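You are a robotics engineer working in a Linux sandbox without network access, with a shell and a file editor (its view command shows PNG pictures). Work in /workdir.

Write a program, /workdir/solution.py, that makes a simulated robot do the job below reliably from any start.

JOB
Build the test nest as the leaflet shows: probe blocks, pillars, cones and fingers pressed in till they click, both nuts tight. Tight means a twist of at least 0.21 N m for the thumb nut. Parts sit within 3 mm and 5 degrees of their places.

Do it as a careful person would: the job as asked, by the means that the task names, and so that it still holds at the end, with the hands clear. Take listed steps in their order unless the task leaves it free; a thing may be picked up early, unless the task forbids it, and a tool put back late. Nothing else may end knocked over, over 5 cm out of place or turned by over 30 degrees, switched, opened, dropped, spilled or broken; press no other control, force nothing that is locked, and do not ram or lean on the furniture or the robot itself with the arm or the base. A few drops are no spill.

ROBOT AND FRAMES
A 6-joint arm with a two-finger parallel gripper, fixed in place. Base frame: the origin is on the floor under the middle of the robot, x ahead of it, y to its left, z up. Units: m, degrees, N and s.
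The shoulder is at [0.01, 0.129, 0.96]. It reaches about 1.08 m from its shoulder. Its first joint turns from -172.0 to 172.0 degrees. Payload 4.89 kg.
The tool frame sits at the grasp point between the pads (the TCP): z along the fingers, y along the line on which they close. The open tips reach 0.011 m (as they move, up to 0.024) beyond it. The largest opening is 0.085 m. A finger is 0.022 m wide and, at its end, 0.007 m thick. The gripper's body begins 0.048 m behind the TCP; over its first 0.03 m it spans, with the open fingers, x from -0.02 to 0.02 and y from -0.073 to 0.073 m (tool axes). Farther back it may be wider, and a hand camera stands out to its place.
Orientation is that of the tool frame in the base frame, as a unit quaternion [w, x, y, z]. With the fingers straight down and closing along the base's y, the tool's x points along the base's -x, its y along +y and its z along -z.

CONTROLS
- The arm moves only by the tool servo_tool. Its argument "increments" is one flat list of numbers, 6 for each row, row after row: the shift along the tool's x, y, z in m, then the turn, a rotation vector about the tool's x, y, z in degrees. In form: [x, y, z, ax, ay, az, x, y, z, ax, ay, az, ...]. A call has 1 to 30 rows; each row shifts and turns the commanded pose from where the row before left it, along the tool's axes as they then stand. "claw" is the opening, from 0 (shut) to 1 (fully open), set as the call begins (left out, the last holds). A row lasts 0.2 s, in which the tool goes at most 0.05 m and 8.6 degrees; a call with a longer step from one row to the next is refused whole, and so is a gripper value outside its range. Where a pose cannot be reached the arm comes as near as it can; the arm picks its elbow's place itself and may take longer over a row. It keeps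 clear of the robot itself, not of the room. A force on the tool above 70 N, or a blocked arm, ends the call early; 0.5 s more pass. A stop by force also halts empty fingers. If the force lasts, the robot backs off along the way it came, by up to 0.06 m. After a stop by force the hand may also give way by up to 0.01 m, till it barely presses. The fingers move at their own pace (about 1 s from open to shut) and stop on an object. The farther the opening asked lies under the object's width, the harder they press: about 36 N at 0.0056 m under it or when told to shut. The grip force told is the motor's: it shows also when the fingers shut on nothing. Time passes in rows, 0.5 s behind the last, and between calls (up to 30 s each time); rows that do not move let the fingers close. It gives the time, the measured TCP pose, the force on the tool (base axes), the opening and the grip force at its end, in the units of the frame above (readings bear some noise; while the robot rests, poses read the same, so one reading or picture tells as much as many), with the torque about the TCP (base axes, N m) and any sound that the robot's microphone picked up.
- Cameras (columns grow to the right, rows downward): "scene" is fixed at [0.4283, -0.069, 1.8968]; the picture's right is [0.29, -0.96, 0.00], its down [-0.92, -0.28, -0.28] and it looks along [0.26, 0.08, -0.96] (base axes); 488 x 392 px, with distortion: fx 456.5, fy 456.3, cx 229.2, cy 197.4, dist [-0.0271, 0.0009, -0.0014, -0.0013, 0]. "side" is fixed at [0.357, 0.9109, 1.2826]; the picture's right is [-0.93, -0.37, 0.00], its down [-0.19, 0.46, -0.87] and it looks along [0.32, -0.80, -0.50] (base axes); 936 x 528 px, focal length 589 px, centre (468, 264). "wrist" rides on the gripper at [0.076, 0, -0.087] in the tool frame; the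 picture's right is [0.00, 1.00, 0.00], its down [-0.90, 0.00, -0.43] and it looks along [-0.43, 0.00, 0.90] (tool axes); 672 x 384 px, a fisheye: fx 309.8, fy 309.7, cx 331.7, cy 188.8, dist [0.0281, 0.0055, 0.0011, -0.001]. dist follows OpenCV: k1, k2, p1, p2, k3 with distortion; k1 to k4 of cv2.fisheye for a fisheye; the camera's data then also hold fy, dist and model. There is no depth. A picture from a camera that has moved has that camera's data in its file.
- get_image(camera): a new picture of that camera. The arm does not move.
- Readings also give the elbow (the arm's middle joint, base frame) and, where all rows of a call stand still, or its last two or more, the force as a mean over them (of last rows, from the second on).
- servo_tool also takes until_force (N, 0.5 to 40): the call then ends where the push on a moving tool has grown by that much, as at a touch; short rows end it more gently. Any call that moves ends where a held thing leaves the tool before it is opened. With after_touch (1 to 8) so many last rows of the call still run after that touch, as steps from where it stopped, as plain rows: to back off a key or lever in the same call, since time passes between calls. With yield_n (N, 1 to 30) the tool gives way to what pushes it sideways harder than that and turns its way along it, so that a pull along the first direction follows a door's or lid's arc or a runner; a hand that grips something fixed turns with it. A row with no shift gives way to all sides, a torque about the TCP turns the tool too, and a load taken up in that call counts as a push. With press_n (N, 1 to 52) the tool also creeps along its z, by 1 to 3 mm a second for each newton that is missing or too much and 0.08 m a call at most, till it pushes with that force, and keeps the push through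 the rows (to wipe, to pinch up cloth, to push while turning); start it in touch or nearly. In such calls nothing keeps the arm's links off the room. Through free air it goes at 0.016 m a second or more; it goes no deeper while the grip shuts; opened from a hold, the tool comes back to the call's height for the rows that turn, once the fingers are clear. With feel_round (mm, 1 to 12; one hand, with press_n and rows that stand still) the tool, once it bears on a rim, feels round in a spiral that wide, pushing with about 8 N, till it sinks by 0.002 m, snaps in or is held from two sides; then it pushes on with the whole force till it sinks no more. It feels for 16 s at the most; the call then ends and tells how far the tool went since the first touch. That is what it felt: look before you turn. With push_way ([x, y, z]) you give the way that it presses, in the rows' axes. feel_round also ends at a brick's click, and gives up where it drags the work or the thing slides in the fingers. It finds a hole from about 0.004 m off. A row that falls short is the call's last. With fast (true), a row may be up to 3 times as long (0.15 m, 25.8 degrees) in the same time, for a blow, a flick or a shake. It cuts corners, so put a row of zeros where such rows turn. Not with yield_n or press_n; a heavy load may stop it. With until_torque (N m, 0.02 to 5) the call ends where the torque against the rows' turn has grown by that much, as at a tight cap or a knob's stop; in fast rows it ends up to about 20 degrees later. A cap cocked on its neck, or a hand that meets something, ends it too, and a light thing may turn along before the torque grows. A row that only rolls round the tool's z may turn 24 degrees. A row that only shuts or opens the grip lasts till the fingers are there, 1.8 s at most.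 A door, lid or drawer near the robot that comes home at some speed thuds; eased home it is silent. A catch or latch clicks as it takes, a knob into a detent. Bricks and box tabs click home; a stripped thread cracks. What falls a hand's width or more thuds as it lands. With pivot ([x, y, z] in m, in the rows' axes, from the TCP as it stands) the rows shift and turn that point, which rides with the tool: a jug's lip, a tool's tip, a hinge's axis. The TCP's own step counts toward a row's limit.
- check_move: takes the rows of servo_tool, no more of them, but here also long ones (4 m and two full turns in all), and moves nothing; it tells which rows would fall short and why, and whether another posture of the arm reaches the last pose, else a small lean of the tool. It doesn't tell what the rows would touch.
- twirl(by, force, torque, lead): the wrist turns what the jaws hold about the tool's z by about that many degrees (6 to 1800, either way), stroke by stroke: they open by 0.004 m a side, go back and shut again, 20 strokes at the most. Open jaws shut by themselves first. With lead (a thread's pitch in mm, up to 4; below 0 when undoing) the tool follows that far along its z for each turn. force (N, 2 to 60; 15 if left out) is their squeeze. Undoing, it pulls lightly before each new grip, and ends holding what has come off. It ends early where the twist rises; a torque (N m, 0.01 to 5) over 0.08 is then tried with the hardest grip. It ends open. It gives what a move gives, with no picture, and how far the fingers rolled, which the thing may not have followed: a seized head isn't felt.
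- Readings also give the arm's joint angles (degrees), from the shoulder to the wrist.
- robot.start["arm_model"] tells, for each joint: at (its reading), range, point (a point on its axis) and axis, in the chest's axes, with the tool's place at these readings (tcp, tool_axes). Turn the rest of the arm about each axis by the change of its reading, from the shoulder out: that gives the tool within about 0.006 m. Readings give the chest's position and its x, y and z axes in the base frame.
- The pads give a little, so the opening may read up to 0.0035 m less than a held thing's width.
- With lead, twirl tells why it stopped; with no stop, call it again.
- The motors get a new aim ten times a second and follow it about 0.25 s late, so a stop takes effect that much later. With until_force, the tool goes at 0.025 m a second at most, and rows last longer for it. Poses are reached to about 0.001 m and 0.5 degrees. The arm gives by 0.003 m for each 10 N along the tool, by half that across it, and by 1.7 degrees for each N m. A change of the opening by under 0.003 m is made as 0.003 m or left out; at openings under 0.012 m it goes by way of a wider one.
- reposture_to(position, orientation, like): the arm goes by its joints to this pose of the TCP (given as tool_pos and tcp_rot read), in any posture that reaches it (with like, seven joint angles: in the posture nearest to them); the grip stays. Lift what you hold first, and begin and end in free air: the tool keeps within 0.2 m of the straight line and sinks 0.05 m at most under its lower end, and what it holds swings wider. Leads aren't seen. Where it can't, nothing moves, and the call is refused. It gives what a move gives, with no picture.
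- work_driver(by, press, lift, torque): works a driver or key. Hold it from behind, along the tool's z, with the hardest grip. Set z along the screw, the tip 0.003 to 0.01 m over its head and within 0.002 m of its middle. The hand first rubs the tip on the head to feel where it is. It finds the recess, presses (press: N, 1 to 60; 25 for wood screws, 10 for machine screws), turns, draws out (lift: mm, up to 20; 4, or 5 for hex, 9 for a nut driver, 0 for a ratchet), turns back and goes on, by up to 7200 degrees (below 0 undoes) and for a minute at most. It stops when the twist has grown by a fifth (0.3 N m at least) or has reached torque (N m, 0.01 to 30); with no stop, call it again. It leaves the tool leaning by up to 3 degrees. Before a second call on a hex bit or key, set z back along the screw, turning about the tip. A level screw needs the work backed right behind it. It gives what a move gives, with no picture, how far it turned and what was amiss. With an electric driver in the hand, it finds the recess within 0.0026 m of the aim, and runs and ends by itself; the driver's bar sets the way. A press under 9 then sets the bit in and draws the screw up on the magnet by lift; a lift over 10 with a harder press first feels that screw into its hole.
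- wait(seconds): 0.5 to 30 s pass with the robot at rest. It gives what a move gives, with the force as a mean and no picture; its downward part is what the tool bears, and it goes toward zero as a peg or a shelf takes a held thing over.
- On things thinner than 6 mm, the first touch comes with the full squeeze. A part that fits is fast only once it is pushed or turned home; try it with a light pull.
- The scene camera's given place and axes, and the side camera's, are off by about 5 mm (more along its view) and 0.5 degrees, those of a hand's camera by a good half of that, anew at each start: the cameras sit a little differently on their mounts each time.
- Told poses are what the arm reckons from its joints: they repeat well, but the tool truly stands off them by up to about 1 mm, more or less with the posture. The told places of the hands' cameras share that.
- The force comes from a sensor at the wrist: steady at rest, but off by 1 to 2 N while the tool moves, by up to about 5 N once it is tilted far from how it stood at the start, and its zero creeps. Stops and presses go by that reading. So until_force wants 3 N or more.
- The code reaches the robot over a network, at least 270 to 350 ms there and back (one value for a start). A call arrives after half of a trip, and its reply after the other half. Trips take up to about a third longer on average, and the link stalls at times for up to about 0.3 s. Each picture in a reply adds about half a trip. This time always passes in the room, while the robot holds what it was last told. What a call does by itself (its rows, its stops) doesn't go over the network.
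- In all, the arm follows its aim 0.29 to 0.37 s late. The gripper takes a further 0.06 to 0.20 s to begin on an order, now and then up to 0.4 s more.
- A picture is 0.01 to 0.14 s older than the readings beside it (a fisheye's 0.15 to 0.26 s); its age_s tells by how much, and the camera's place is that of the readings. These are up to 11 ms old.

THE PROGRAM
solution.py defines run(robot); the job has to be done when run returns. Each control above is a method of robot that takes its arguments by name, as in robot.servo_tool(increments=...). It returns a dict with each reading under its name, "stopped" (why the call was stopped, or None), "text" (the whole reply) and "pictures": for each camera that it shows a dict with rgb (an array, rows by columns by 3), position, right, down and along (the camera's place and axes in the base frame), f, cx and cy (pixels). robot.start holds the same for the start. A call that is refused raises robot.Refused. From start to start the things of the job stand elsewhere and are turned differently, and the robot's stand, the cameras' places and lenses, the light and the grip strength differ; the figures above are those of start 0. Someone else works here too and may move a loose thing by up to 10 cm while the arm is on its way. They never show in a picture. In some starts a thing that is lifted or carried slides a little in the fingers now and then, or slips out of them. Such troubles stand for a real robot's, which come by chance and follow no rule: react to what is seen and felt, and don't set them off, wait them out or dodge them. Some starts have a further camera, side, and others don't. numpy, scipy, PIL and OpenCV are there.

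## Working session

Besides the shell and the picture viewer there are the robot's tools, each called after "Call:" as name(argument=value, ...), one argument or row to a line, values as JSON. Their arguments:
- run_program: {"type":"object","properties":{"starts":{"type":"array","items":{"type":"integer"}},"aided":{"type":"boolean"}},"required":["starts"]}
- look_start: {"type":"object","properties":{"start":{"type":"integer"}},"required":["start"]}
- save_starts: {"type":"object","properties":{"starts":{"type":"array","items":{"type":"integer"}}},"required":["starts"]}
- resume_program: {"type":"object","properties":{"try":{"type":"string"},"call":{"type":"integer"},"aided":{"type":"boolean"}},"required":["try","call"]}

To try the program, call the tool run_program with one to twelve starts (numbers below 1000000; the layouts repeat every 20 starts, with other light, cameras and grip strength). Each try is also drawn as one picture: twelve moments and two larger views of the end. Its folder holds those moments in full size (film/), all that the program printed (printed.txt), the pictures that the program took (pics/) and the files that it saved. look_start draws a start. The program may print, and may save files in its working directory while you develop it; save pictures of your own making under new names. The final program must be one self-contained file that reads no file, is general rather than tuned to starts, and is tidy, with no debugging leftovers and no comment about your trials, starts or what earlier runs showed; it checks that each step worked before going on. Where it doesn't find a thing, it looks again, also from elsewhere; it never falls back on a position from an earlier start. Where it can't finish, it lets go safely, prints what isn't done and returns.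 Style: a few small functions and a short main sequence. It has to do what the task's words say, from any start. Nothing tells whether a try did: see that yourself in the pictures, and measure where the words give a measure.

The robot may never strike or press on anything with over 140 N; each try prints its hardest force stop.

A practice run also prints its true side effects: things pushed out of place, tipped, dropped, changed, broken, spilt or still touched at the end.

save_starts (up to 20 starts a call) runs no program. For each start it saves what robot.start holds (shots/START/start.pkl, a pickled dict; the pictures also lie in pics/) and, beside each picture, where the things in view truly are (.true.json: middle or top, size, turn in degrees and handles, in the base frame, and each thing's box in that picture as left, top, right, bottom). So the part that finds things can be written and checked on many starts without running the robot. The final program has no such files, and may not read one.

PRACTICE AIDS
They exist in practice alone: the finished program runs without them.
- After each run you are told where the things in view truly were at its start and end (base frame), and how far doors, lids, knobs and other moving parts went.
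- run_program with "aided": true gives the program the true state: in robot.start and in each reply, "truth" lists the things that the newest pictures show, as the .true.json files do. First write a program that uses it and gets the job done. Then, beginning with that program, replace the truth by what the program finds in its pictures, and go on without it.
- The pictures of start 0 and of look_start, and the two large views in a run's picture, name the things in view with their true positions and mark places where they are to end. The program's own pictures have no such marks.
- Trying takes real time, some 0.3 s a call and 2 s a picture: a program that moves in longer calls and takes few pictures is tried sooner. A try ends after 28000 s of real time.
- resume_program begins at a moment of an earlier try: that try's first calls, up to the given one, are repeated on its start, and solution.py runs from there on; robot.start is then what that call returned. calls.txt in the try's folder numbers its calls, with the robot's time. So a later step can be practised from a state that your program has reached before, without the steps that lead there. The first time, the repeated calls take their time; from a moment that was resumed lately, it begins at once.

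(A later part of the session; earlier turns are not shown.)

View /workdir/v/a.jpg

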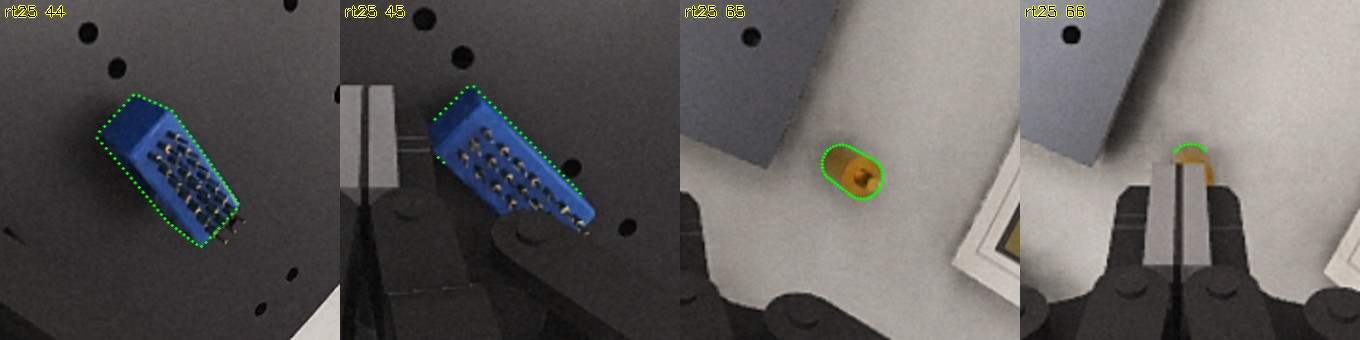

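```bash
cd /workdir; ls; wc -l src/*; cat build.py; cat harness.py
```

```text
an.py
ba.py
build.py
cam.py
close.py
data
dev.py
e1.py
extra.py
harness.py
lg.py
lib0.py
mont.py
mos.py
o1.txt
o2.txt
pics
runs
shots
show.py
shw.py
solution.py
src
start0
sub.py
t1.py
t10.py
t11.py
t12.py
t13.py
t14.py
t15.py
t16.py
t17.py
t18.py
t19.py
t2.py
t20.py
t21.py
t22.py
t3.py
t4.py
t5.py
t6.py
t7.py
t8.py
t9.py
tools.py
v
   85 src/a_geometry.py
   41 src/b_hand.py
  116 src/b_parts.py
  214 src/c_vision.py
  220 src/d_find.py
  106 src/e_reach.py
  101 src/f_grasp.py
   54 src/g_arm.py
  156 src/h_cell.py
  194 src/i_handle.py
   40 src/z_main.py
 1327 total
"""build.py final | dev [to] | resume RUN STEP [to]"""
import sys,glob,base64,pickle
src=''.join(open(f).read() for f in sorted(glob.glob('/workdir/src/*.py')))
a=[x for x in sys.argv[1:] if x!='x']; EXTRA='x' in sys.argv
if a[0]!='final':
    state,fr=None,0
    if a[0]=='resume':
        raw=open(f'/workdir/runs/{a[1]}/state{a[2]}.pkl','rb').read(); state=base64.b64encode(raw).decode(); fr=int(a[2]); print('call',pickle.loads(raw)[1]); a=a[2:]
    src+=f'\n_STATE,_FROM,_TO={state!r},{fr},{int(a[1]) if len(a)>1 else 99}\n'+(open('/workdir/extra.py').read() if EXTRA else '')+open('/workdir/harness.py').read()
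compile(src,'s','exec'); open('/workdir/solution.py','w').write(src)


# ================= dev harness
import sys, pickle, time, base64, traceback
np.set_printoptions(precision=1, suppress=True, linewidth=200)
_KINDS = {k.name: k for k in LARGE_KINDS + SMALL_KINDS}
_S = dict(calls=0, pics=0, t=0, step=-1)
_STD = ('t','tool_pos','tcp_rot','wrist_force','ft_torque','opening','grip_force','joint angles','elbow','chest position','chest axes',"joints allow a turn about the tool's z of")
def _ser(ts): return [(t.kind.name, [s.marks is t.marks for s in t.kind.stances].index(True), t.pose, float(t.score), t.seated) for t in ts]
def _des(L): return [Thing(_KINDS[a], _KINDS[a].stances[i].marks, T, s, se) for a, i, T, s, se in L]
def _d(t): return 'None' if t is None else '%s %s tilt%.0f yaw%.0f sc%.2f' % (t.kind.name, t.middle, angle(t.pose[:3, 2], Z), np.degrees(np.arctan2(*t.pose[1::-1, 0 if is_upright(t) else 2])), t.score)
class _Robot:
    def __init__(s, r): s.r = r; s.start = r.start; s.Refused = r.Refused
    def __getattr__(s, name):
        def f(**kw):
            _S['calls'] += 1
            o = getattr(s.r, name)(**kw)
            if name == 'get_image':
                _S['pics'] += 1; return o
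            _S['t'] = o['t']
            extra = [l for l in o['text'].split('\n') if l.split(':')[0] not in _STD]
            k = {a: b for a, b in kw.items() if a not in ('increments', 'push_way')}
            if 'claw' in k: k['claw'] = round(k['claw'] * 85, 1)
            print('   %s c%d t%.0f n%d %s p%s F%s M%s o%.1f %s %s' % ('.' if not k and not extra else '-', _S['calls'], o['t'], len(kw.get('increments', ())) // 6, k or '', 1000 * np.array(o['tool_pos']), o['wrist_force'], o['ft_torque'], 1000 * o['opening'], o['stopped'] or '', ' | '.join(extra)))
            return o
        return f
def _wrap(owner, name, after):
    f = getattr(owner, name) if owner else globals()[name]
    def g(*a, **k):
        r = f(*a, **k); after(r, *a, **k); return r
    setattr(owner, name, g) if owner else globals().__setitem__(name, g)
_LOG = []
def _state(cell): return dict(things=_ser(cell.things), hints=_ser(cell.hints), clutter=np.float32(cell.clutter), mount=cell.lens.mount, tint=cell.lens.tint)
def _pic(v, cell):
    v.n = _S['pics']; pickle.dump(dict(rgb=v.rgb, told=v.told, focal=v.focal, middle=v.middle, bend=v.bend, free=np.packbits(v.free), state={k: x for k, x in _state(cell).items() if k != 'clutter'}, held=_ser([cell.held]) if cell.held else None, tool=cell.arm.pose, opening=cell.arm.opening), open('p%d.pkl' % v.n, 'wb'))
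_wrap(Cell, 'picture', _pic)
_wrap(Cell, 'inspect', lambda r, cell, t: (print('  inspect p%d' % _S['pics'], _d(t), '->', _d(r)), pickle.dump(_ser([r] if r else []), open('r%d.pkl' % _S['pics'], 'wb'))))
_wrap(Cell, 'survey', lambda r, cell, *a: print('  survey p%d mount' % _S['pics'], between(np.eye(4), cell.lens.mount), *['\n    ' + _d(t) for t in cell.things], '\n    hints', [(t.kind.name, round(float(t.score), 2)) for t in cell.hints]))
_wrap(None, 'next_move', lambda m, *a: print('  move', m.thing.kind.name, m.finish.__name__, 'goal', m.goal[:3, 3], 'up%.1f' % m.goal[2, 2], 'w%.0f worth%.2f short%.1f spread%d' % (m.grasp.width, m.grasp.worth, m.grasp.short, m.grasp.spread), 'pick tilt%.0f cam%.1f' % (angle((m.thing.pose @ m.grasp.hold)[:3, 2], -Z), (m.thing.pose @ m.grasp.hold)[2, 0]), 'slant%.0f' % angle((m.goal @ m.grasp.hold)[:3, 2], -Z), 'at', (m.thing.pose @ m.grasp.hold)[:3, 3]))
_aim = aim
def aim(cell, move, *a):
    T = _aim(cell, move, *a)
    print('  aim p%d held' % _S['pics'], cell.held.seen[0], 'sc%.2f>%.2f' % cell.held.seen[1:], 'T', T[:3, 3])
    pickle.dump(_ser([replace(cell.held, pose=cell.arm.pose @ cell.held.pose), move.host]), open('r%d.pkl' % _S['pics'], 'wb'))
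    return T
_install = install
def install(cell, kind, *a):
    _S['step'] += 1
    if _S['step'] < _FROM: return
    print('STEP %d %s c%d t%.0f real%.0f cpu%.0f' % (_S['step'], kind.name, _S['calls'], _S['t'], time.time() - _S['t0'], time.process_time()))
    pickle.dump((_state(cell), _S['calls'], _S['pics']), open('state%d.pkl' % _S['step'], 'wb'))
    if _S['step'] >= _TO: raise KeyboardInterrupt
    return _install(cell, kind, *a)
if _STATE:
    _survey = Cell.survey
    def _load(cell, *a):
        st, _S['calls'], _ = pickle.loads(base64.b64decode(_STATE))
        cell.things, cell.hints, cell.clutter = _des(st['things']), _des(st['hints']), st['clutter']
        cell.lens.mount, cell.lens.tint, cell.lens.calibrated = st['mount'], st['tint'], True
        Cell.survey = _survey
    Cell.survey = _load
_run = run
def run(robot):
    out = sys.stdout; sys.stdout = open('out.txt', 'w', buffering=1); _S['t0'] = time.time(); end = 'end'
    try:
        _run(_Robot(robot))
    except KeyboardInterrupt as e:
        end = str(e) or end
    except Exception as e:
        end = repr(e); isinstance(e, Setback) or traceback.print_exc(file=sys.stdout)
    print('END step %d t%.0f real%.0f cpu%.0f %s' % (_S['step'], _S['t'], time.time() - _S['t0'], time.process_time(), end))
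    sys.stdout = out; print('step', _S['step'], end)
```

```bash
cd /workdir; cat src/a_geometry.py src/b_hand.py src/b_parts.py
```

```text
"""Build the test nest: find each part with the hand camera, fit it, and check that it sits.

Lengths are in mm, angles in degrees, poses are 4 x 4 matrices in the robot's base frame.
"""
from dataclasses import dataclass, field, replace
from functools import cache
from itertools import islice, product

import cv2
import numpy as np
from numpy.linalg import inv, norm
from scipy import ndimage
from scipy.spatial import ConvexHull
from scipy.spatial.transform import Rotation

X, Y, Z = np.eye(3)
TABLE = 740.0


# ------------------------------------------------------------------ geometry

def pose(rotation=np.eye(3), place=(0, 0, 0)):
    T = np.eye(4)
    T[:3, :3], T[:3, 3] = rotation, place
    return T


def shift(x=0, y=0, z=0):
    return pose(place=(x, y, z))


def turn(axis, angle):
    return twist(np.r_[0, 0, 0, axis * angle])


def twist(v):
    """The pose of a shift v[:3] and a rotation vector v[3:]."""
    return pose(cv2.Rodrigues(np.radians(np.asarray(v[3:], float)))[0], v[:3])


def between(A, B):
    """The shift and rotation vector that lead from A to B, along A's axes."""
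    D = inv(A) @ B
    return np.r_[D[:3, 3], Rotation.from_matrix(D[:3, :3]).as_rotvec(degrees=True)]


def placed(T, points):
    return np.asarray(points, float) @ T[:3, :3].T + T[:3, 3]


def unit(v):
    return v / (norm(v, axis=-1, keepdims=True) + 1e-12)


def angle(a, b):
    return np.degrees(np.arccos(np.clip(unit(a) @ unit(b), -1, 1)))


def aligned(T, own_axis, direction, about=(0, 0, 0)):
    """T turned the shortest way, about a point of its own, so that own_axis points in a direction."""
    now = T[:3, :3] @ own_axis
    R = turn(unit(np.cross(now, direction)), angle(now, direction))[:3, :3] @ T[:3, :3]
    return pose(R, placed(T, about) - R @ about)


def disc(r, z, x=0, y=0):
    a = np.linspace(0, 2 * np.pi, 20, endpoint=False)
    return np.c_[x + r * np.cos(a), y + r * np.sin(a), np.full(20, z)]


def rod(r, z0, z1, x=0, y=0):
    return np.r_[disc(r, z0, x, y), disc(r, z1, x, y)]


def tile(length, width, z, x=0, y=0):
    return np.array([(1, 1, 0), (-1, 1, 0), (-1, -1, 0), (1, -1, 0)]) * (length / 2, width / 2, 0) + (x, y, z)


def box(length, width, z0, z1, x=0, y=0):
    return np.r_[tile(length, width, z0, x, y), tile(length, width, z1, x, y)]


def bevelled(corners, bevel):
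    inward = np.sign(corners.mean(axis=0) - corners) * bevel
    return np.concatenate([corners + inward * (1 - axis) for axis in (X, Y, Z)])


# ------------------------------------------------------------------ the hand's shape

CAMERA = pose(np.array([[0, 1, 0], [-0.903, 0, -0.4297], [-0.4297, 0, 0.903]]).T, (76, 0, -87))


def tip(opening):
    """How far the finger tips reach beyond the TCP."""
    return np.sqrt(57.15 ** 2 - (opening / 2 - 6) ** 2) - 33.35


def finger_solids(opening):
    """Convex pieces of both fingers, in the tool frame."""
    inner, end = opening / 2, tip(opening)
    outer = 64 + 12 * opening / 85
    finger = [box(22, 6.5, end - 6, end, 0, inner + 3.25),
              box(22, 12, end - 38, end - 6, 0, inner + 6),
              np.r_[tile(36, 24, end - 41, 0, inner + 12), tile(36, outer - 12, -62, 0, outer / 2 + 6)]]
    return finger + [solid * (1, -1, 1) for solid in finger]


def surface(solids, step):
    """Points all over some convex pieces, about that far apart."""
    points = []
    for solid in solids:
        for a, b, c in solid[ConvexHull(solid).simplices]:
            n = int(max(norm(a - b), norm(b - c), norm(c - a)) / step) + 1
            i, j = np.nonzero(np.tri(n + 1))
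            points.append(a + np.outer(i / n, b - a) + np.outer(j / n, c - b))
    points = np.concatenate(points)
    return np.concatenate([points[np.unique((points / step).round(), axis=0, return_index=True)[1]], *solids])


@cache
def hand_points(opening):
    """Points on the finger pads, on the links that carry them, and on the rest of the hand."""
    fingers = finger_solids(opening)
    links = fingers[2::3] + [box(40, 128 + 24 * opening / 85, -80, -62), box(40, 60, -62, -48)]
    body = [rod(40, -200, -88), box(24, 44, -120, -83, -44), box(34, 30, -116, -80, 84), box(60, 24, -130, -105, 60)]
    return surface(fingers[:2] + fingers[3:5], 2), surface(links, 5), surface(body, 15)


# ------------------------------------------------------------------ the parts

@dataclass(eq=False)
class Stance:
    """A way to rest on a top at z = 0, and the marks that then show: (shade, convex shape), the plainest first."""
    rest: np.ndarray
    marks: list


@dataclass(eq=False)
class Kind:
    """A kind of thing. Its origin lies on the face that it sits on in the nest, z points up."""
    name: str
    solids: list                               # convex pieces, the body first
    stances: list
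    count: int = 1
    large: bool = False
    spots: list = field(default_factory=list)  # (shade, points) that tell which way round it lies
    hold: tuple = ()                           # a plate's: place of the finger tips, turn of the hand, width, drop
    pegs: tuple = ()                           # where along x it has pegs

    @property
    def top(self):
        return np.concatenate(self.solids)[:, 2].max()

    @property
    def peg_length(self):
        return -np.concatenate(self.solids)[:, 2].min()

    @property
    def middle(self):
        return (self.solids[0].min(axis=0) + self.solids[0].max(axis=0)) / 2


@dataclass(eq=False)
class Thing:
    kind: Kind
    marks: list
    pose: np.ndarray
    score: float = 1
    seated: bool = False

    @property
    def middle(self):
        return placed(self.pose, self.kind.middle)


def holes(radius, z, places):
    return [('hole', disc(radius, z, x, y)) for x, y in places]


def on_side(radius):
    return shift(z=radius) @ turn(X, 90)


def large_kind(name, solids, height, marks, hold=()):
    return Kind(name, solids, [Stance(shift(z=height), marks)], large=True, hold=hold)


def block_kind(name, shade, length, width, pitch):
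    body, probes = box(length, width, 0, 21), box(length - 6, width - 6, 21, 31)
    pegs = (-pitch / 2, pitch / 2)
    row = np.linspace(5 - length / 2, length / 2 - 5, 12)
    return Kind(name + ' block', [body, probes] + [rod(2.3, -10, 0, x) for x in pegs],
                [Stance(rest, [(shade, bevelled(body, 0.9))]) for rest in (on_side(width / 2), shift())], pegs=pegs,
                spots=[('olive', [(x, y, 26.5) for x in row]) for y in (4.5 - width / 2, width / 2 - 4.5)])


def pin_kind(name, shade, solids, radius, count):
    marks = [(shade, solid) for solid in solids]
    return Kind(name, solids, [Stance(on_side(radius), marks), Stance(shift(), marks)], count, pegs=(0,))


RODS = [(-97.6, 0), (97.6, 0)]
PILLAR_HOLES = [(-78, 58), (78, 58), (-78, -58), (78, -58)]
BLOCK_HOLES = [(-40, 28), (-40, 8), (26, 22), (42, 22), (-16, -28), (16, -28)]
CONE_HOLES = [(-40, 61.5), (-69, 30), (40, -61.5), (69, -30)]
FINGER_HOLES = [(-35, 0), (35, 0)]
PILLAR_RACK, CONE_RACK = ([(x, y) for x in (-75, -25, 25, 75)] for y in (-40, -100))
BLOCK_RACK = [(-75, 20), (-75, 40), (-21, 30), (11, 30), (62, 30), (78, 30)]
KNOBS = [rod(9, 8, 30, 92, 50), rod(9, 8, 30, -92, -50)]
WINDOWS = [tile(43.5, 15, 8, 0, -28), tile(17.5, 29.5, 8, -40, 18), tile(29, 21, 8, 34, 22)]
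HOLDER_SHAPE = [box(220, 260, -15, 0), box(100, 30, 0, 42, 0, 107)]
LEAN = turn(X, 60)

BASE = large_kind('base', [box(230, 160, -21, 0)] + [rod(4, 0, 98, *p) for p in RODS], 21,
                  [('dark', box(230, 160, -21, 0))] + holes(2.85, 0, PILLAR_HOLES) + holes(2.35, 0, BLOCK_HOLES))
HOLDER = large_kind('holder', HOLDER_SHAPE, 15, [('dark', solid) for solid in HOLDER_SHAPE]
                    + holes(3.8, 0, PILLAR_RACK) + holes(3.3, 0, CONE_RACK + BLOCK_RACK))
LEAFLET = large_kind('leaflet', [placed(LEAN, box(426, 302, -4, 2, 0, 150)), box(426, 400, 0, 6, 0, 200)], 2,
                     [('dark', placed(LEAN, tile(91, 63, 0, 151.5, 46))),
                      ('white', placed(LEAN, tile(420, 297, 0, 0, 148.5)))])
CARRIER = large_kind('carrier plate', [box(220, 146, 0, 8)] + KNOBS, 16,
                     [('gold', tile(220, 146, 8))] + holes(4.2, 8, RODS) + holes(2.35, 8, CONE_HOLES)
                     + [('hole', knob) for knob in KNOBS] + [('pale', window) for window in WINDOWS],
                     ((0, -54.25, 1.5), 0, 37, 4.5))
BOARD = large_kind('board', [box(125, 110, 0, 1.6), box(26, 18, 0, 17, -11.3, 30), box(27, 20, 0, 15, -2.4, 11),
                             box(22, 15, 0, 13, 31, 41), box(112, 98, 0, 9)], 16,
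                   [('green', np.r_[tile(125, 90, 1.6), tile(105, 110, 1.6)]), ('lime', box(22, 15, 2, 11, 31, 41)),
                    ('gold', box(9, 18, 2, 13, -11.3, 10.5)), ('gold', box(9, 18, 2, 13, 6.5, 12)),
                    ('white', box(10, 25, 2, 8, -50.5, -19))], ((-2.4, 7, 4.6), 90, 26.5, 0))
BAR_TOP = [('olive', tile(226, 30, 12))] + holes(4.2, 12, RODS) + holes(2.9, 12, FINGER_HOLES)
BAR_EDGE = [('olive', box(226, 30, 0, 12))] + BAR_TOP[1:] + [(s, c * (1, -1, 0)) for s, c in BAR_TOP[1:]]
BAR = Kind('press bar', [box(226, 30, 0, 12)],
           [Stance(shift(z=16), BAR_TOP), Stance(shift(), BAR_TOP), Stance(on_side(15), BAR_EDGE)], large=True)
RED = block_kind('red', 'red', 32, 20, 20)
BLUE = block_kind('blue', 'blue', 46, 18, 32)
YELLOW = block_kind('yellow', 'gold', 32, 24, 16)
PILLAR = pin_kind('pillar', 'gold', [rod(7, 0, 25), np.r_[rod(2.75, -7, 0), disc(1.2, -9.4)]], 7, 4)
CONE = pin_kind('cone', 'white', [np.r_[rod(6, 0, 10), disc(2, 20)], np.r_[rod(2.4, -4.5, 0), disc(1, -6.6)]], 6, 4)
SLEEVE = Kind('sleeve', [rod(10, 0, 40)], [Stance(shift(), [('hole', disc(4.3, 40)), ('white', disc(10, 40))]),
                                           Stance(on_side(10), [('white', rod(10, 0, 40))])], 2)
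NUT = Kind('thumb nut', [rod(15, 0, 12)], [Stance(shift(), [('orange', rod(15, 0, 12)), ('hole', disc(4.2, 12))])], 2)
FINGER = Kind('finger', [rod(8, 0, 12), rod(3, -50, 0)], [Stance(shift(), [('white', rod(8, 0, 12))])], 2)
```

```bash
cd /workdir; cat src/c_vision.py src/d_find.py
```

```text
# ------------------------------------------------------------------ pictures

SHADES = {  # weights of red, green and blue that make a colour stand out
    'red': (1.2, -2, .8), 'blue': (-1.5, 0, 1.5), 'gold': (.7, .7, -1.4), 'orange': (1, 0, -1),
    'olive': (0, 2, -2), 'green': (-1.5, 3, -1.5), 'lime': (-1, 1, 0), 'pale': (-.5, -.5, 1),
    'white': (.3, .5, 1.2), 'dark': (-.33, -.33, -.33), 'hole': (-.33, -.33, -.33)}


@dataclass
class Lens:
    """What is learnt about the hand camera: the error of its mount and its colour cast."""
    mount: np.ndarray = field(default_factory=lambda: np.eye(4))
    tint: np.ndarray = field(default_factory=lambda: np.ones(3))
    calibrated: bool = False


class View:
    """A picture of the hand camera, with the fingers masked out."""

    def __init__(self, picture, lens, opening):
        self.rgb, self.lens, self.shades = picture['rgb'], lens, {}
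        axes = np.array([picture['right'], picture['down'], picture['along']]).T
        self.told = pose(Rotation.from_matrix(axes).as_matrix(), 1000 * np.array(picture['position']))
        self.focal = np.array([picture['f'], picture['fy']])
        self.middle = np.array([picture['cx'], picture['cy']])
        self.bend = np.r_[picture['dist'][::-1], 1]
        self.free = np.zeros(self.rgb.shape[:2], np.uint8)
        self.free[4:-4, 4:-4] = norm(np.mgrid[4:self.rgb.shape[0] - 4, 4:self.rgb.shape[1] - 4].T - self.middle[::-1], axis=2).T < 350
        self.hide(finger_solids(opening), self.told @ inv(CAMERA))

    def hide(self, solids, T):
        """Mask out what some solids at a pose cover."""
        for solid in solids:
            hull = cv2.convexHull(self.pixels(placed(T, solid)).round().astype(np.int32))
            cv2.fillConvexPoly(self.free, hull, 0)
            cv2.polylines(self.free, [hull], True, 0, 4 if self.lens.calibrated else 30)

    @property
    def pose(self):
        return self.told @ self.lens.mount

    def pixels(self, points):
        q = placed(inv(self.pose), points)
        r = np.hypot(q[..., 0], q[..., 1]) + 1e-9
        a = np.arctan2(r, q[..., 2])
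        return q[..., :2] * (a * np.polyval(self.bend, a * a) / r)[..., None] * self.focal + self.middle

    def shows(self, uv):
        return sample(self.free, uv) > 0

    def shade(self, name):
        """How strongly each pixel has a colour, or for 'light' how bright its surroundings are."""
        if name not in self.shades:
            rgb = self.rgb / np.float32(self.lens.tint)
            if name == 'light':
                self.shades[name] = cv2.GaussianBlur(rgb.max(axis=2), (0, 0), 2.5) + 15
            else:
                self.shades[name] = cv2.GaussianBlur(rgb @ np.float32(SHADES[name]), (0, 0), 0.7)
        return self.shades[name]


def sample(image, uv):
    """The image's values at an array of places, 0 outside it."""
    flat = np.float32(uv).reshape(-1, 2)
    grid = np.resize(flat, (len(flat) // 512 + 1, 512, 2))
    values = cv2.remap(image, grid, None, cv2.INTER_LINEAR)
    return values.reshape(-1, *image.shape[2:])[:len(flat)].reshape(*uv.shape[:-1], *image.shape[2:])


# ------------------------------------------------------------------ fitting outlines

def rim(corners):
    """The silhouette of a convex shape given in camera axes: its corners in order, or None if unseen."""
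    if corners[:, 2].min() < 10:
        return None
    if is_flat(corners):
        facing = unit(np.cross(corners[1] - corners[0], corners[2] - corners[1])) @ unit(corners.mean(axis=0))
        if facing > -0.2:
            return None
    return corners[cv2.convexHull(np.float32(corners[:, :2] / corners[:, 2:]), returnPoints=False).ravel()]


def is_flat(corners):
    return abs((corners - corners[0]) @ unit(np.cross(corners[1] - corners[0], corners[2] - corners[1]))).max() < 1e-3


def covered(loop, points):
    a, p = loop[:, :2] / loop[:, 2:], points[:, :2] / points[:, 2:]
    side, to = unit(np.roll(a, -1, axis=0) - a), p[:, None] - a
    return (side[:, 0] * to[..., 1] - side[:, 1] * to[..., 0] > -0.003).all(axis=1)


def outline(marks, T, view, ground=None):
    """Points along the visible outlines of a thing at pose T: {shade: (points, pixels, outward normals)}."""
    to_camera = inv(view.pose) @ T
    loops = [(shade, rim(placed(to_camera, corners)), is_flat(corners)) for shade, corners in marks]
    loops = [entry for entry in loops if entry[1] is not None]
    found = {}
    for shade, loop, _ in loops:
        closed = np.r_[loop, loop[:1]]
        run = np.r_[0, np.cumsum(norm(np.diff(closed[:, :2] / closed[:, 2:], axis=0), axis=1))]
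        count = int(np.clip(run[-1] * view.focal[0] / 2, 12, 70))
        at = (np.arange(count) + 0.5) * run[-1] / count
        edge = np.searchsorted(run, at) - 1
        along = closed[edge + 1] - closed[edge]
        points = closed[edge] + along * ((at - run[edge]) / (run[edge + 1] - run[edge]))[:, None]
        keep = np.ones(count, bool)
        for other_shade, other, flat in loops:
            if other is not loop and other_shade == shade and not flat:
                keep &= ~covered(other, points)
        found.setdefault(shade, []).append(np.stack([points, points + 0.1 * unit(along)])[:, keep])
    for shade, pairs in found.items():
        points, ahead = placed(view.pose, np.concatenate(pairs, axis=1))
        uv = view.pixels(points)
        normal = unit(view.pixels(ahead) - uv)[:, ::-1] * (1, -1)
        keep = view.shows(uv)
        if ground is not None:
            keep &= ground.in_sight(points, view.pose[:3, 3])
        found[shade] = points[keep], uv[keep], normal[keep]
    return {shade: entry for shade, entry in found.items() if len(entry[0])}


def edge_strength(view, shade, uv, normal):
    """From 0 to 1, how clearly the shade falls off along the normals at these pixels."""
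    image, across = view.shade(shade), normal[..., ::-1] * (1, -1)
    fall = sample(image, uv - normal) - sample(image, uv + normal)
    skew = abs(sample(image, uv - across) - sample(image, uv + across))
    contrast = np.maximum(fall - skew, 0) / (sample(view.shade('light'), uv) + 1)
    return contrast ** 2 / (contrast ** 2 + 0.07 ** 2)


def edge_offsets(view, shade, uv, normal, reach):
    """How far along each normal the picture has its edge, and how clear that edge is."""
    steps = np.arange(-reach - 1, reach + 1.1, 0.5)
    profile = sample(view.shade(shade), uv[:, None] + steps[:, None] * normal[:, None])
    fall, steps = profile[:, :-2] - profile[:, 2:], steps[1:-1]
    peak = (fall[:, 1:-1] >= fall[:, :-2]) & (fall[:, 1:-1] > fall[:, 2:])
    best = 1 + np.argmax(peak * fall[:, 1:-1] / (1 + (steps[1:-1] / reach) ** 2), axis=1)
    rows = np.arange(len(uv))
    left, top, right = (fall[rows, best + k] for k in (-1, 0, 1))
    offset = steps[best] + np.clip(0.25 * (right - left) / (2 * top - left - right + 1e-6), -0.25, 0.25)
    return offset, peak[rows, best - 1] * edge_strength(view, shade, uv + offset[:, None] * normal, normal)


def leverage(frame, points, pull):
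    """How pixels respond when the points shift and turn along the axes of a frame."""
    R = frame[:3, :3]
    return np.c_[pull @ R, np.radians(np.cross(points - frame[:3, 3], pull) @ R)]


def fit(marks, T, views, slack, reach=4, ground=None, frame=None, mount_slack=None):
    """Refine a pose so that the marks' outlines lie on the pictures' edges.

    slack tells how far it may shift and turn along the axes of frame (the room's, if none is given).
    With mount_slack the camera's mount is refined along with it.
    """
    frame = pose(place=T[:3, 3]) if frame is None else frame
    prior = np.r_[slack, np.zeros(6) if mount_slack is None else mount_slack]
    stiffness, state = np.diag(1 / (prior ** 2 + 1e-10)), np.zeros(12)
    start, lens = inv(frame) @ T, views[0].lens
    mount = lens.mount
    for span in np.maximum(reach * np.array([1, 1, 0.7, 0.5, 0.3, 0.2]), 1.5):
        rows = []
        for view in views:
            for shade, (points, uv, normal) in outline(marks, T, view, ground).items():
                pull = np.stack([((view.pixels(points + 0.1 * d) - uv) * normal).sum(axis=1) for d in (X, Y, Z)], 1) * 10
                rows.append(np.c_[leverage(frame @ twist(state[:6]), points, pull), -leverage(view.pose, points, pull),
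                                  np.transpose(edge_offsets(view, shade, uv, normal, span))])
        if not rows:
            break
        rows = np.concatenate(rows)
        J, offset, clarity, step = rows[:, :12], rows[:, 12], rows[:, 13], np.zeros(12)
        for scale in (span, span / 2, span / 3, span / 3):
            weighted = J.T * (0.6 * clarity / (1 + ((offset - J @ step) / scale) ** 2) ** 2)
            step = np.linalg.solve(weighted @ J + stiffness, weighted @ offset - stiffness @ state)
        state += step
        T = frame @ twist(state[:6]) @ start
        if mount_slack is not None:
            lens.mount = mount @ twist(state[6:])
    return T


def agreement(marks, T, views, ground=None):
    """From 0 to 1, how much of the marks' outlines the pictures bear out."""
    strengths = [edge_strength(view, shade, uv, normal) for view in views
                 for shade, (_, uv, normal) in outline(marks, T, view, ground).items()]
    return sum(s.sum() for s in strengths) / (sum(map(len, strengths)) + 5)


def slide(marks, T, views, shifts):
    """The shift of a pose that the pictures bear out best: (agreement, pose)."""
    total, count = np.zeros(len(shifts)), 5
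    middle = placed(T, marks[0][1].mean(axis=0))
    for view in views:
        moves = view.pixels(middle + shifts) - view.pixels(middle)
        for shade, (_, uv, normal) in outline(marks, T, view).items():
            total += edge_strength(view, shade, uv[::2] + moves[:, None], normal[::2]).sum(axis=1)
            count += len(uv[::2])
    return total.max() / count, shift(*shifts[total.argmax()]) @ T


def tinge(kind, T, views):
    """From 0 to 1, how well a kind's telling spots have their shade, in the worst view that shows them."""
    shares = []
    for view in views if kind.spots else []:
        to_camera = inv(view.pose) @ T
        body = rim(placed(to_camera, kind.solids[0]))
        shown = [(shade, view.pixels(placed(T, points))) for shade, points in kind.spots
                 if body is not None and covered(body, placed(to_camera, points)).mean() < 0.5]
        shares.append(max((np.clip(sample(view.shade(shade), uv) / (sample(view.shade('light'), uv) + 1), 0, 0.5).mean() * 2
                           for shade, uv in shown), default=np.nan))
    return np.nanmean(shares) if np.isfinite(shares).any() else 0.2 * bool(kind.spots)


# ------------------------------------------------------------------ what stands on the table

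class Ground:
    """The height of the table and of the things on it, on a grid of 1 mm."""
    CORNER, SIZE = np.array([200, -800]), np.array([1050, 1650])

    def __init__(self, things, clutter=()):
        height = np.full(self.SIZE, TABLE, np.float32)
        for x, y in self.cells(np.reshape(clutter, (-1, 3))):
            height[x - 2:x + 3, y - 2:y + 3] = TABLE + 16
        self.heights = {0: height}
        for thing in things:
            for solid in thing.kind.solids:
                self.add(placed(thing.pose, solid))

    def cells(self, points):
        return np.clip((points[..., :2] - self.CORNER).round().astype(int), 0, self.SIZE - 1)

    def add(self, corners):
        cells = self.cells(corners)
        low, high = cells.min(axis=0), cells.max(axis=0) + 1
        inside = np.zeros(high - low, np.uint8)
        cv2.fillConvexPoly(inside, cv2.convexHull(np.int32(cells - low)[:, ::-1].copy()), 1)
        x, y = np.nonzero(inside) + low[:, None]
        top = np.full(len(x), corners[:, 2].max())
        for a, b, c, d in ConvexHull(corners).equations:
            if c > 0.4:
                top = np.minimum(top, -(a * (x + self.CORNER[0]) + b * (y + self.CORNER[1]) + d) / c)
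        self.heights[0][x, y] = np.maximum(self.heights[0][x, y], top)

    def at(self, points, spread=0):
        """The greatest height within spread of each point."""
        if spread not in self.heights:
            kernel = cv2.getStructuringElement(cv2.MORPH_ELLIPSE, (2 * spread + 1,) * 2)
            self.heights[spread] = cv2.dilate(self.heights[0], kernel)
        cells = self.cells(points)
        return self.heights[spread][cells[..., 0], cells[..., 1]]

    def clearance(self, points, spread):
        return (points[:, 2] - self.at(points, spread)).min()

    def in_sight(self, points, eye):
        rays = points[:, None] + np.arange(6, 100, 4)[:, None] * unit(eye - points)[:, None]
        return (rays[..., 2] > self.at(rays) - 1).all(axis=1)


# ------------------------------------------------------------------ finding things in pictures

def mosaic(views, ground, lift, step):
    """A map of what lies that high over the ground, the table's colour as 1, and its cells' places.

    Each cell comes from the view that sees it most nearly from above.
    """
    xs, ys = np.arange(340, 1120, step), np.arange(-720, 760, step)
    places = np.stack(np.broadcast_arrays(xs[:, None], ys, 0), axis=-1).astype(np.float32)
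    places[..., 2] = ground.at(places) + lift
    image, slant = np.ones(places.shape, np.float32), np.full(places.shape[:2], 1.0)
    for view in views:
        x, y, height = view.pose[:3, 3] - (0, 0, TABLE)
        here = np.hypot(xs[:, None] - x, ys - y) / height
        cells = here < slant
        uv = view.pixels(places[cells])
        cells[cells.copy()] = shown = view.shows(uv)
        white = np.percentile(view.rgb[40:230, 100:570].mean(axis=2), 70) * view.lens.tint
        image[cells], slant[cells] = sample(view.rgb, uv[shown]) / white, here[cells]
    return image, places


def patches(image, shade, shapes, step):
    """Where a mosaic shows the outline of these shapes in that shade, the clearest first: (cell, yaw)."""
    values = cv2.GaussianBlur(image @ np.float32(SHADES[shade]), (0, 0), 1)
    slopes = np.gradient(values) / (cv2.GaussianBlur(image.max(axis=2), (0, 0), 2) + 0.1)
    slopes /= np.hypot(*slopes) + (0.04 if shade in ('white', 'dark') else 0.1)
    radius = norm(np.concatenate(shapes)[:, :2], axis=1).max()
    reach = int(radius / step) + 3
    best, best_yaw = np.zeros(values.shape), np.zeros(values.shape)
    for yaw in np.arange(0, 360 if len(shapes) > 1 else 180, np.clip(350 / radius, 3, 30)):
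        footprint = np.zeros((8 * (2 * reach + 1),) * 2, np.float32)
        for shape in shapes:
            corners = 8 * (placed(turn(Z, yaw), shape)[:, 1::-1] / step + reach + 0.5)
            cv2.fillConvexPoly(footprint, cv2.convexHull(np.int32(corners)), 1)
        edges = np.gradient(cv2.resize(footprint, None, fx=1 / 8, fy=1 / 8, interpolation=cv2.INTER_AREA))
        response = sum(cv2.filter2D(slope, -1, edge) for slope, edge in zip(slopes, edges)) / np.hypot(*edges).sum()
        best_yaw[response > best] = yaw
        best = np.maximum(best, response)
    peaks = np.argwhere((best == ndimage.maximum_filter(best, int(min(1.4 * radius, 30) / step))) & (best > 0.15))
    return [(cell, best_yaw[cell]) for cell in sorted(map(tuple, peaks), key=lambda cell: -best[cell])]


def nearest_views(views, point, number):
    seeing = [view for view in views if view.shows(view.pixels(point + tile(20, 20, 0))).all()]
    return sorted(seeing, key=lambda view: norm(view.pose[:3, 3] - point))[:number]


def guesses(kind, stance, place, yaws=None):
    """Things at rest with their plainest mark over a place on a top, turned in each of these ways."""
    x, y, _ = placed(stance.rest, stance.marks[0][1]).mean(axis=0)
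    if yaws is None:
        yaws = [0] if is_round(kind) and stance.rest[2, 2] > 0.9 else range(0, 360, 15)
    return [Thing(kind, stance.marks, shift(*place) @ turn(Z, yaw) @ shift(-x, -y) @ stance.rest) for yaw in yaws]


def is_round(kind):
    return len(kind.solids[0]) > 8


def is_upright(thing):
    return thing.pose[2, 2] > 0.9


def merit(thing, views):
    return thing.score + 0.3 * tinge(thing.kind, thing.pose, views)


def match(things, views, reach, ground=None):
    """The one of several rough guesses that, once refined, fits the pictures best."""
    kind = things[0].kind
    steps = np.arange(-reach, reach + 0.1, 2 if kind.large else 1.5)
    shifts = np.array(list(product(steps, steps, (0,) if kind.large else (0, 7, 14))))
    for thing in things:
        thing.score, thing.pose = slide(thing.marks[:1] if kind.large else thing.marks, thing.pose, views, shifts)
    things = sorted(things, key=lambda thing: -merit(thing, views))[:4]
    slack = (10, 10, 0, 0, 0, 5) if kind in (BASE, HOLDER, LEAFLET) else (5, 5, 5, 10, 10, 10)
    if len(views) == 1:
        slack = (5, 5, 1, 1, 1, 10)
    for thing in things:
        up = thing.pose[2, :3]
        for marks, span in [(thing.marks[:1], 10)] * kind.large + [(thing.marks, 4)]:
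            thing.pose = fit(marks, thing.pose, views, slack, span, ground, pose(place=thing.middle))
        thing.score = agreement(thing.marks, thing.pose, views, ground) * (angle(up, thing.pose[2, :3]) < 45)
    return max(things, key=lambda thing: merit(thing, views))


def settled(thing, views, ground):
    """The thing laid flat on the top under it, if the pictures allow that."""
    kind, up = thing.kind, thing.pose[2, :3]
    flat = np.eye(3)[abs(up).argmax()] * np.sign(up[abs(up).argmax()])
    if is_round(kind) and not flat[2]:
        flat = unit(up * (1, 1, 0))
    T = aligned(thing.pose, flat, Z, kind.middle)
    gap = placed(T, kind.solids[0])[:, 2].min() - ground.at(thing.middle)
    rests = abs(gap) < 3
    T = fit(thing.marks, raised(T, -gap * rests), views, (2, 2, 0.6 if rests else 2, 0, 0, 5), 3, ground, pose(place=thing.middle))
    score = agreement(thing.marks, T, views, ground)
    allowed = 0 if kind.large else 0.08 if rests or flat[2] else 0.02
    return replace(thing, pose=T, score=score) if score > thing.score - allowed and angle(up, flat) < 12 else thing


def identify(thing, views, ground, reach):
    """The thing that close pictures show about where one was seen before, whichever way it lies."""
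    kind = thing.kind
    if kind.large:
        rough = [replace(thing)]
    else:
        rough = [guess for stance in kind.stances for guess in guesses(kind, stance, thing.middle * (1, 1, 0) + Z * ground.at(thing.middle))]
        rough.append(replace(thing))
    return settled(match(rough, views, reach, ground), views, ground)


def is_afloat(thing, ground):
    """Whether a thing stands out of the top under it, as no print on that top does."""
    return thing.middle[2] - ground.at(thing.middle) > 2


def covers(thing, point, margin=0):
    """Whether a point lies over or under the box around a thing."""
    corners = placed(thing.pose, np.concatenate(thing.kind.solids))
    return cv2.pointPolygonTest(cv2.convexHull(np.float32(corners[:, :2])), np.float32(point[:2]).tolist(), True) > -margin


def is_same_place(thing, other):
    return not other.kind.large and norm(thing.middle - other.middle) < 10


def plausibility(thing, known, ground):
    """From 0 to 1: a small thing is hardly a print on a top, a known thing again, or the edge of a large one."""
    if thing.kind.large:
        return 1
    if not is_afloat(thing, ground) or any(covers(other, thing.middle, 3) for other in known if other.kind is FINGER):
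        return 0
    return 0.7 if any(covers(other, thing.middle, 3) for other in known if other.kind in (BASE, CARRIER, BAR)) else 1


def templates(kind):
    """How a kind shows in a mosaic: (stance, shapes, that mosaic's lift and step)."""
    if kind is LEAFLET:
        yield from ((kind.stances[0], [tile(91, depth, 0)], (40, 3)) for depth in (35, 55))
        return
    for stance in kind.stances:
        shade, first = stance.marks[0][0], placed(stance.rest, stance.marks[0][1])
        shapes = [placed(stance.rest, shape) - first.mean(axis=0) for s, shape in stance.marks if s == shade]
        lift = min(first[:, 2].mean() // 4 * 4 + 2, 40)
        yield (stance, shapes[:1], (24, 3)) if kind.large else (stance, shapes, (lift, 1.5))


def search(kind, views, known, ground, mosaics):
    """All that looks like a kind in pictures of the whole table and is not a known thing, the likeliest first."""
    others = [thing for thing in known if kind.large or thing.kind not in (BASE, HOLDER, CARRIER, BAR)]
    found = []
    for stance, shapes, setting in templates(kind):
        if setting not in mosaics:
            mosaics[setting] = mosaic(views, ground, *setting)
        image, places = mosaics[setting]
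        neutral = cv2.blur(np.float32(np.ptp(image, axis=2) < 0.15), (int(240 / setting[1]),) * 2)
        peaks = (peak for peak in patches(image, stance.marks[0][0], shapes, setting[1])
                 if neutral[peak[0]] > 0.45 - 0.25 * (kind is CARRIER) and not any(covers(thing, places[peak[0]]) for thing in others))
        for cell, yaw in islice(peaks, 8 + 3 * kind.count):
            near = nearest_views(views, places[cell], 5 if kind.large else 3)
            if not near:
                continue
            yaws = range(-120, -59, 6) if kind is LEAFLET else (yaw, yaw + 180) if kind.large else None
            thing = match(guesses(kind, stance, places[cell] - (0, 0, setting[0]), yaws), near, 12 if kind is LEAFLET else 6)
            thing.score = merit(thing, near) * plausibility(thing, known, ground)
            found.append(thing)
            if sum(thing.score > 0.7 for thing in found) >= kind.count:
                break
    found.sort(key=lambda thing: -thing.score)
    return [thing for i, thing in enumerate(found) if not any(covers(better, thing.middle) for better in found[:i])]
```

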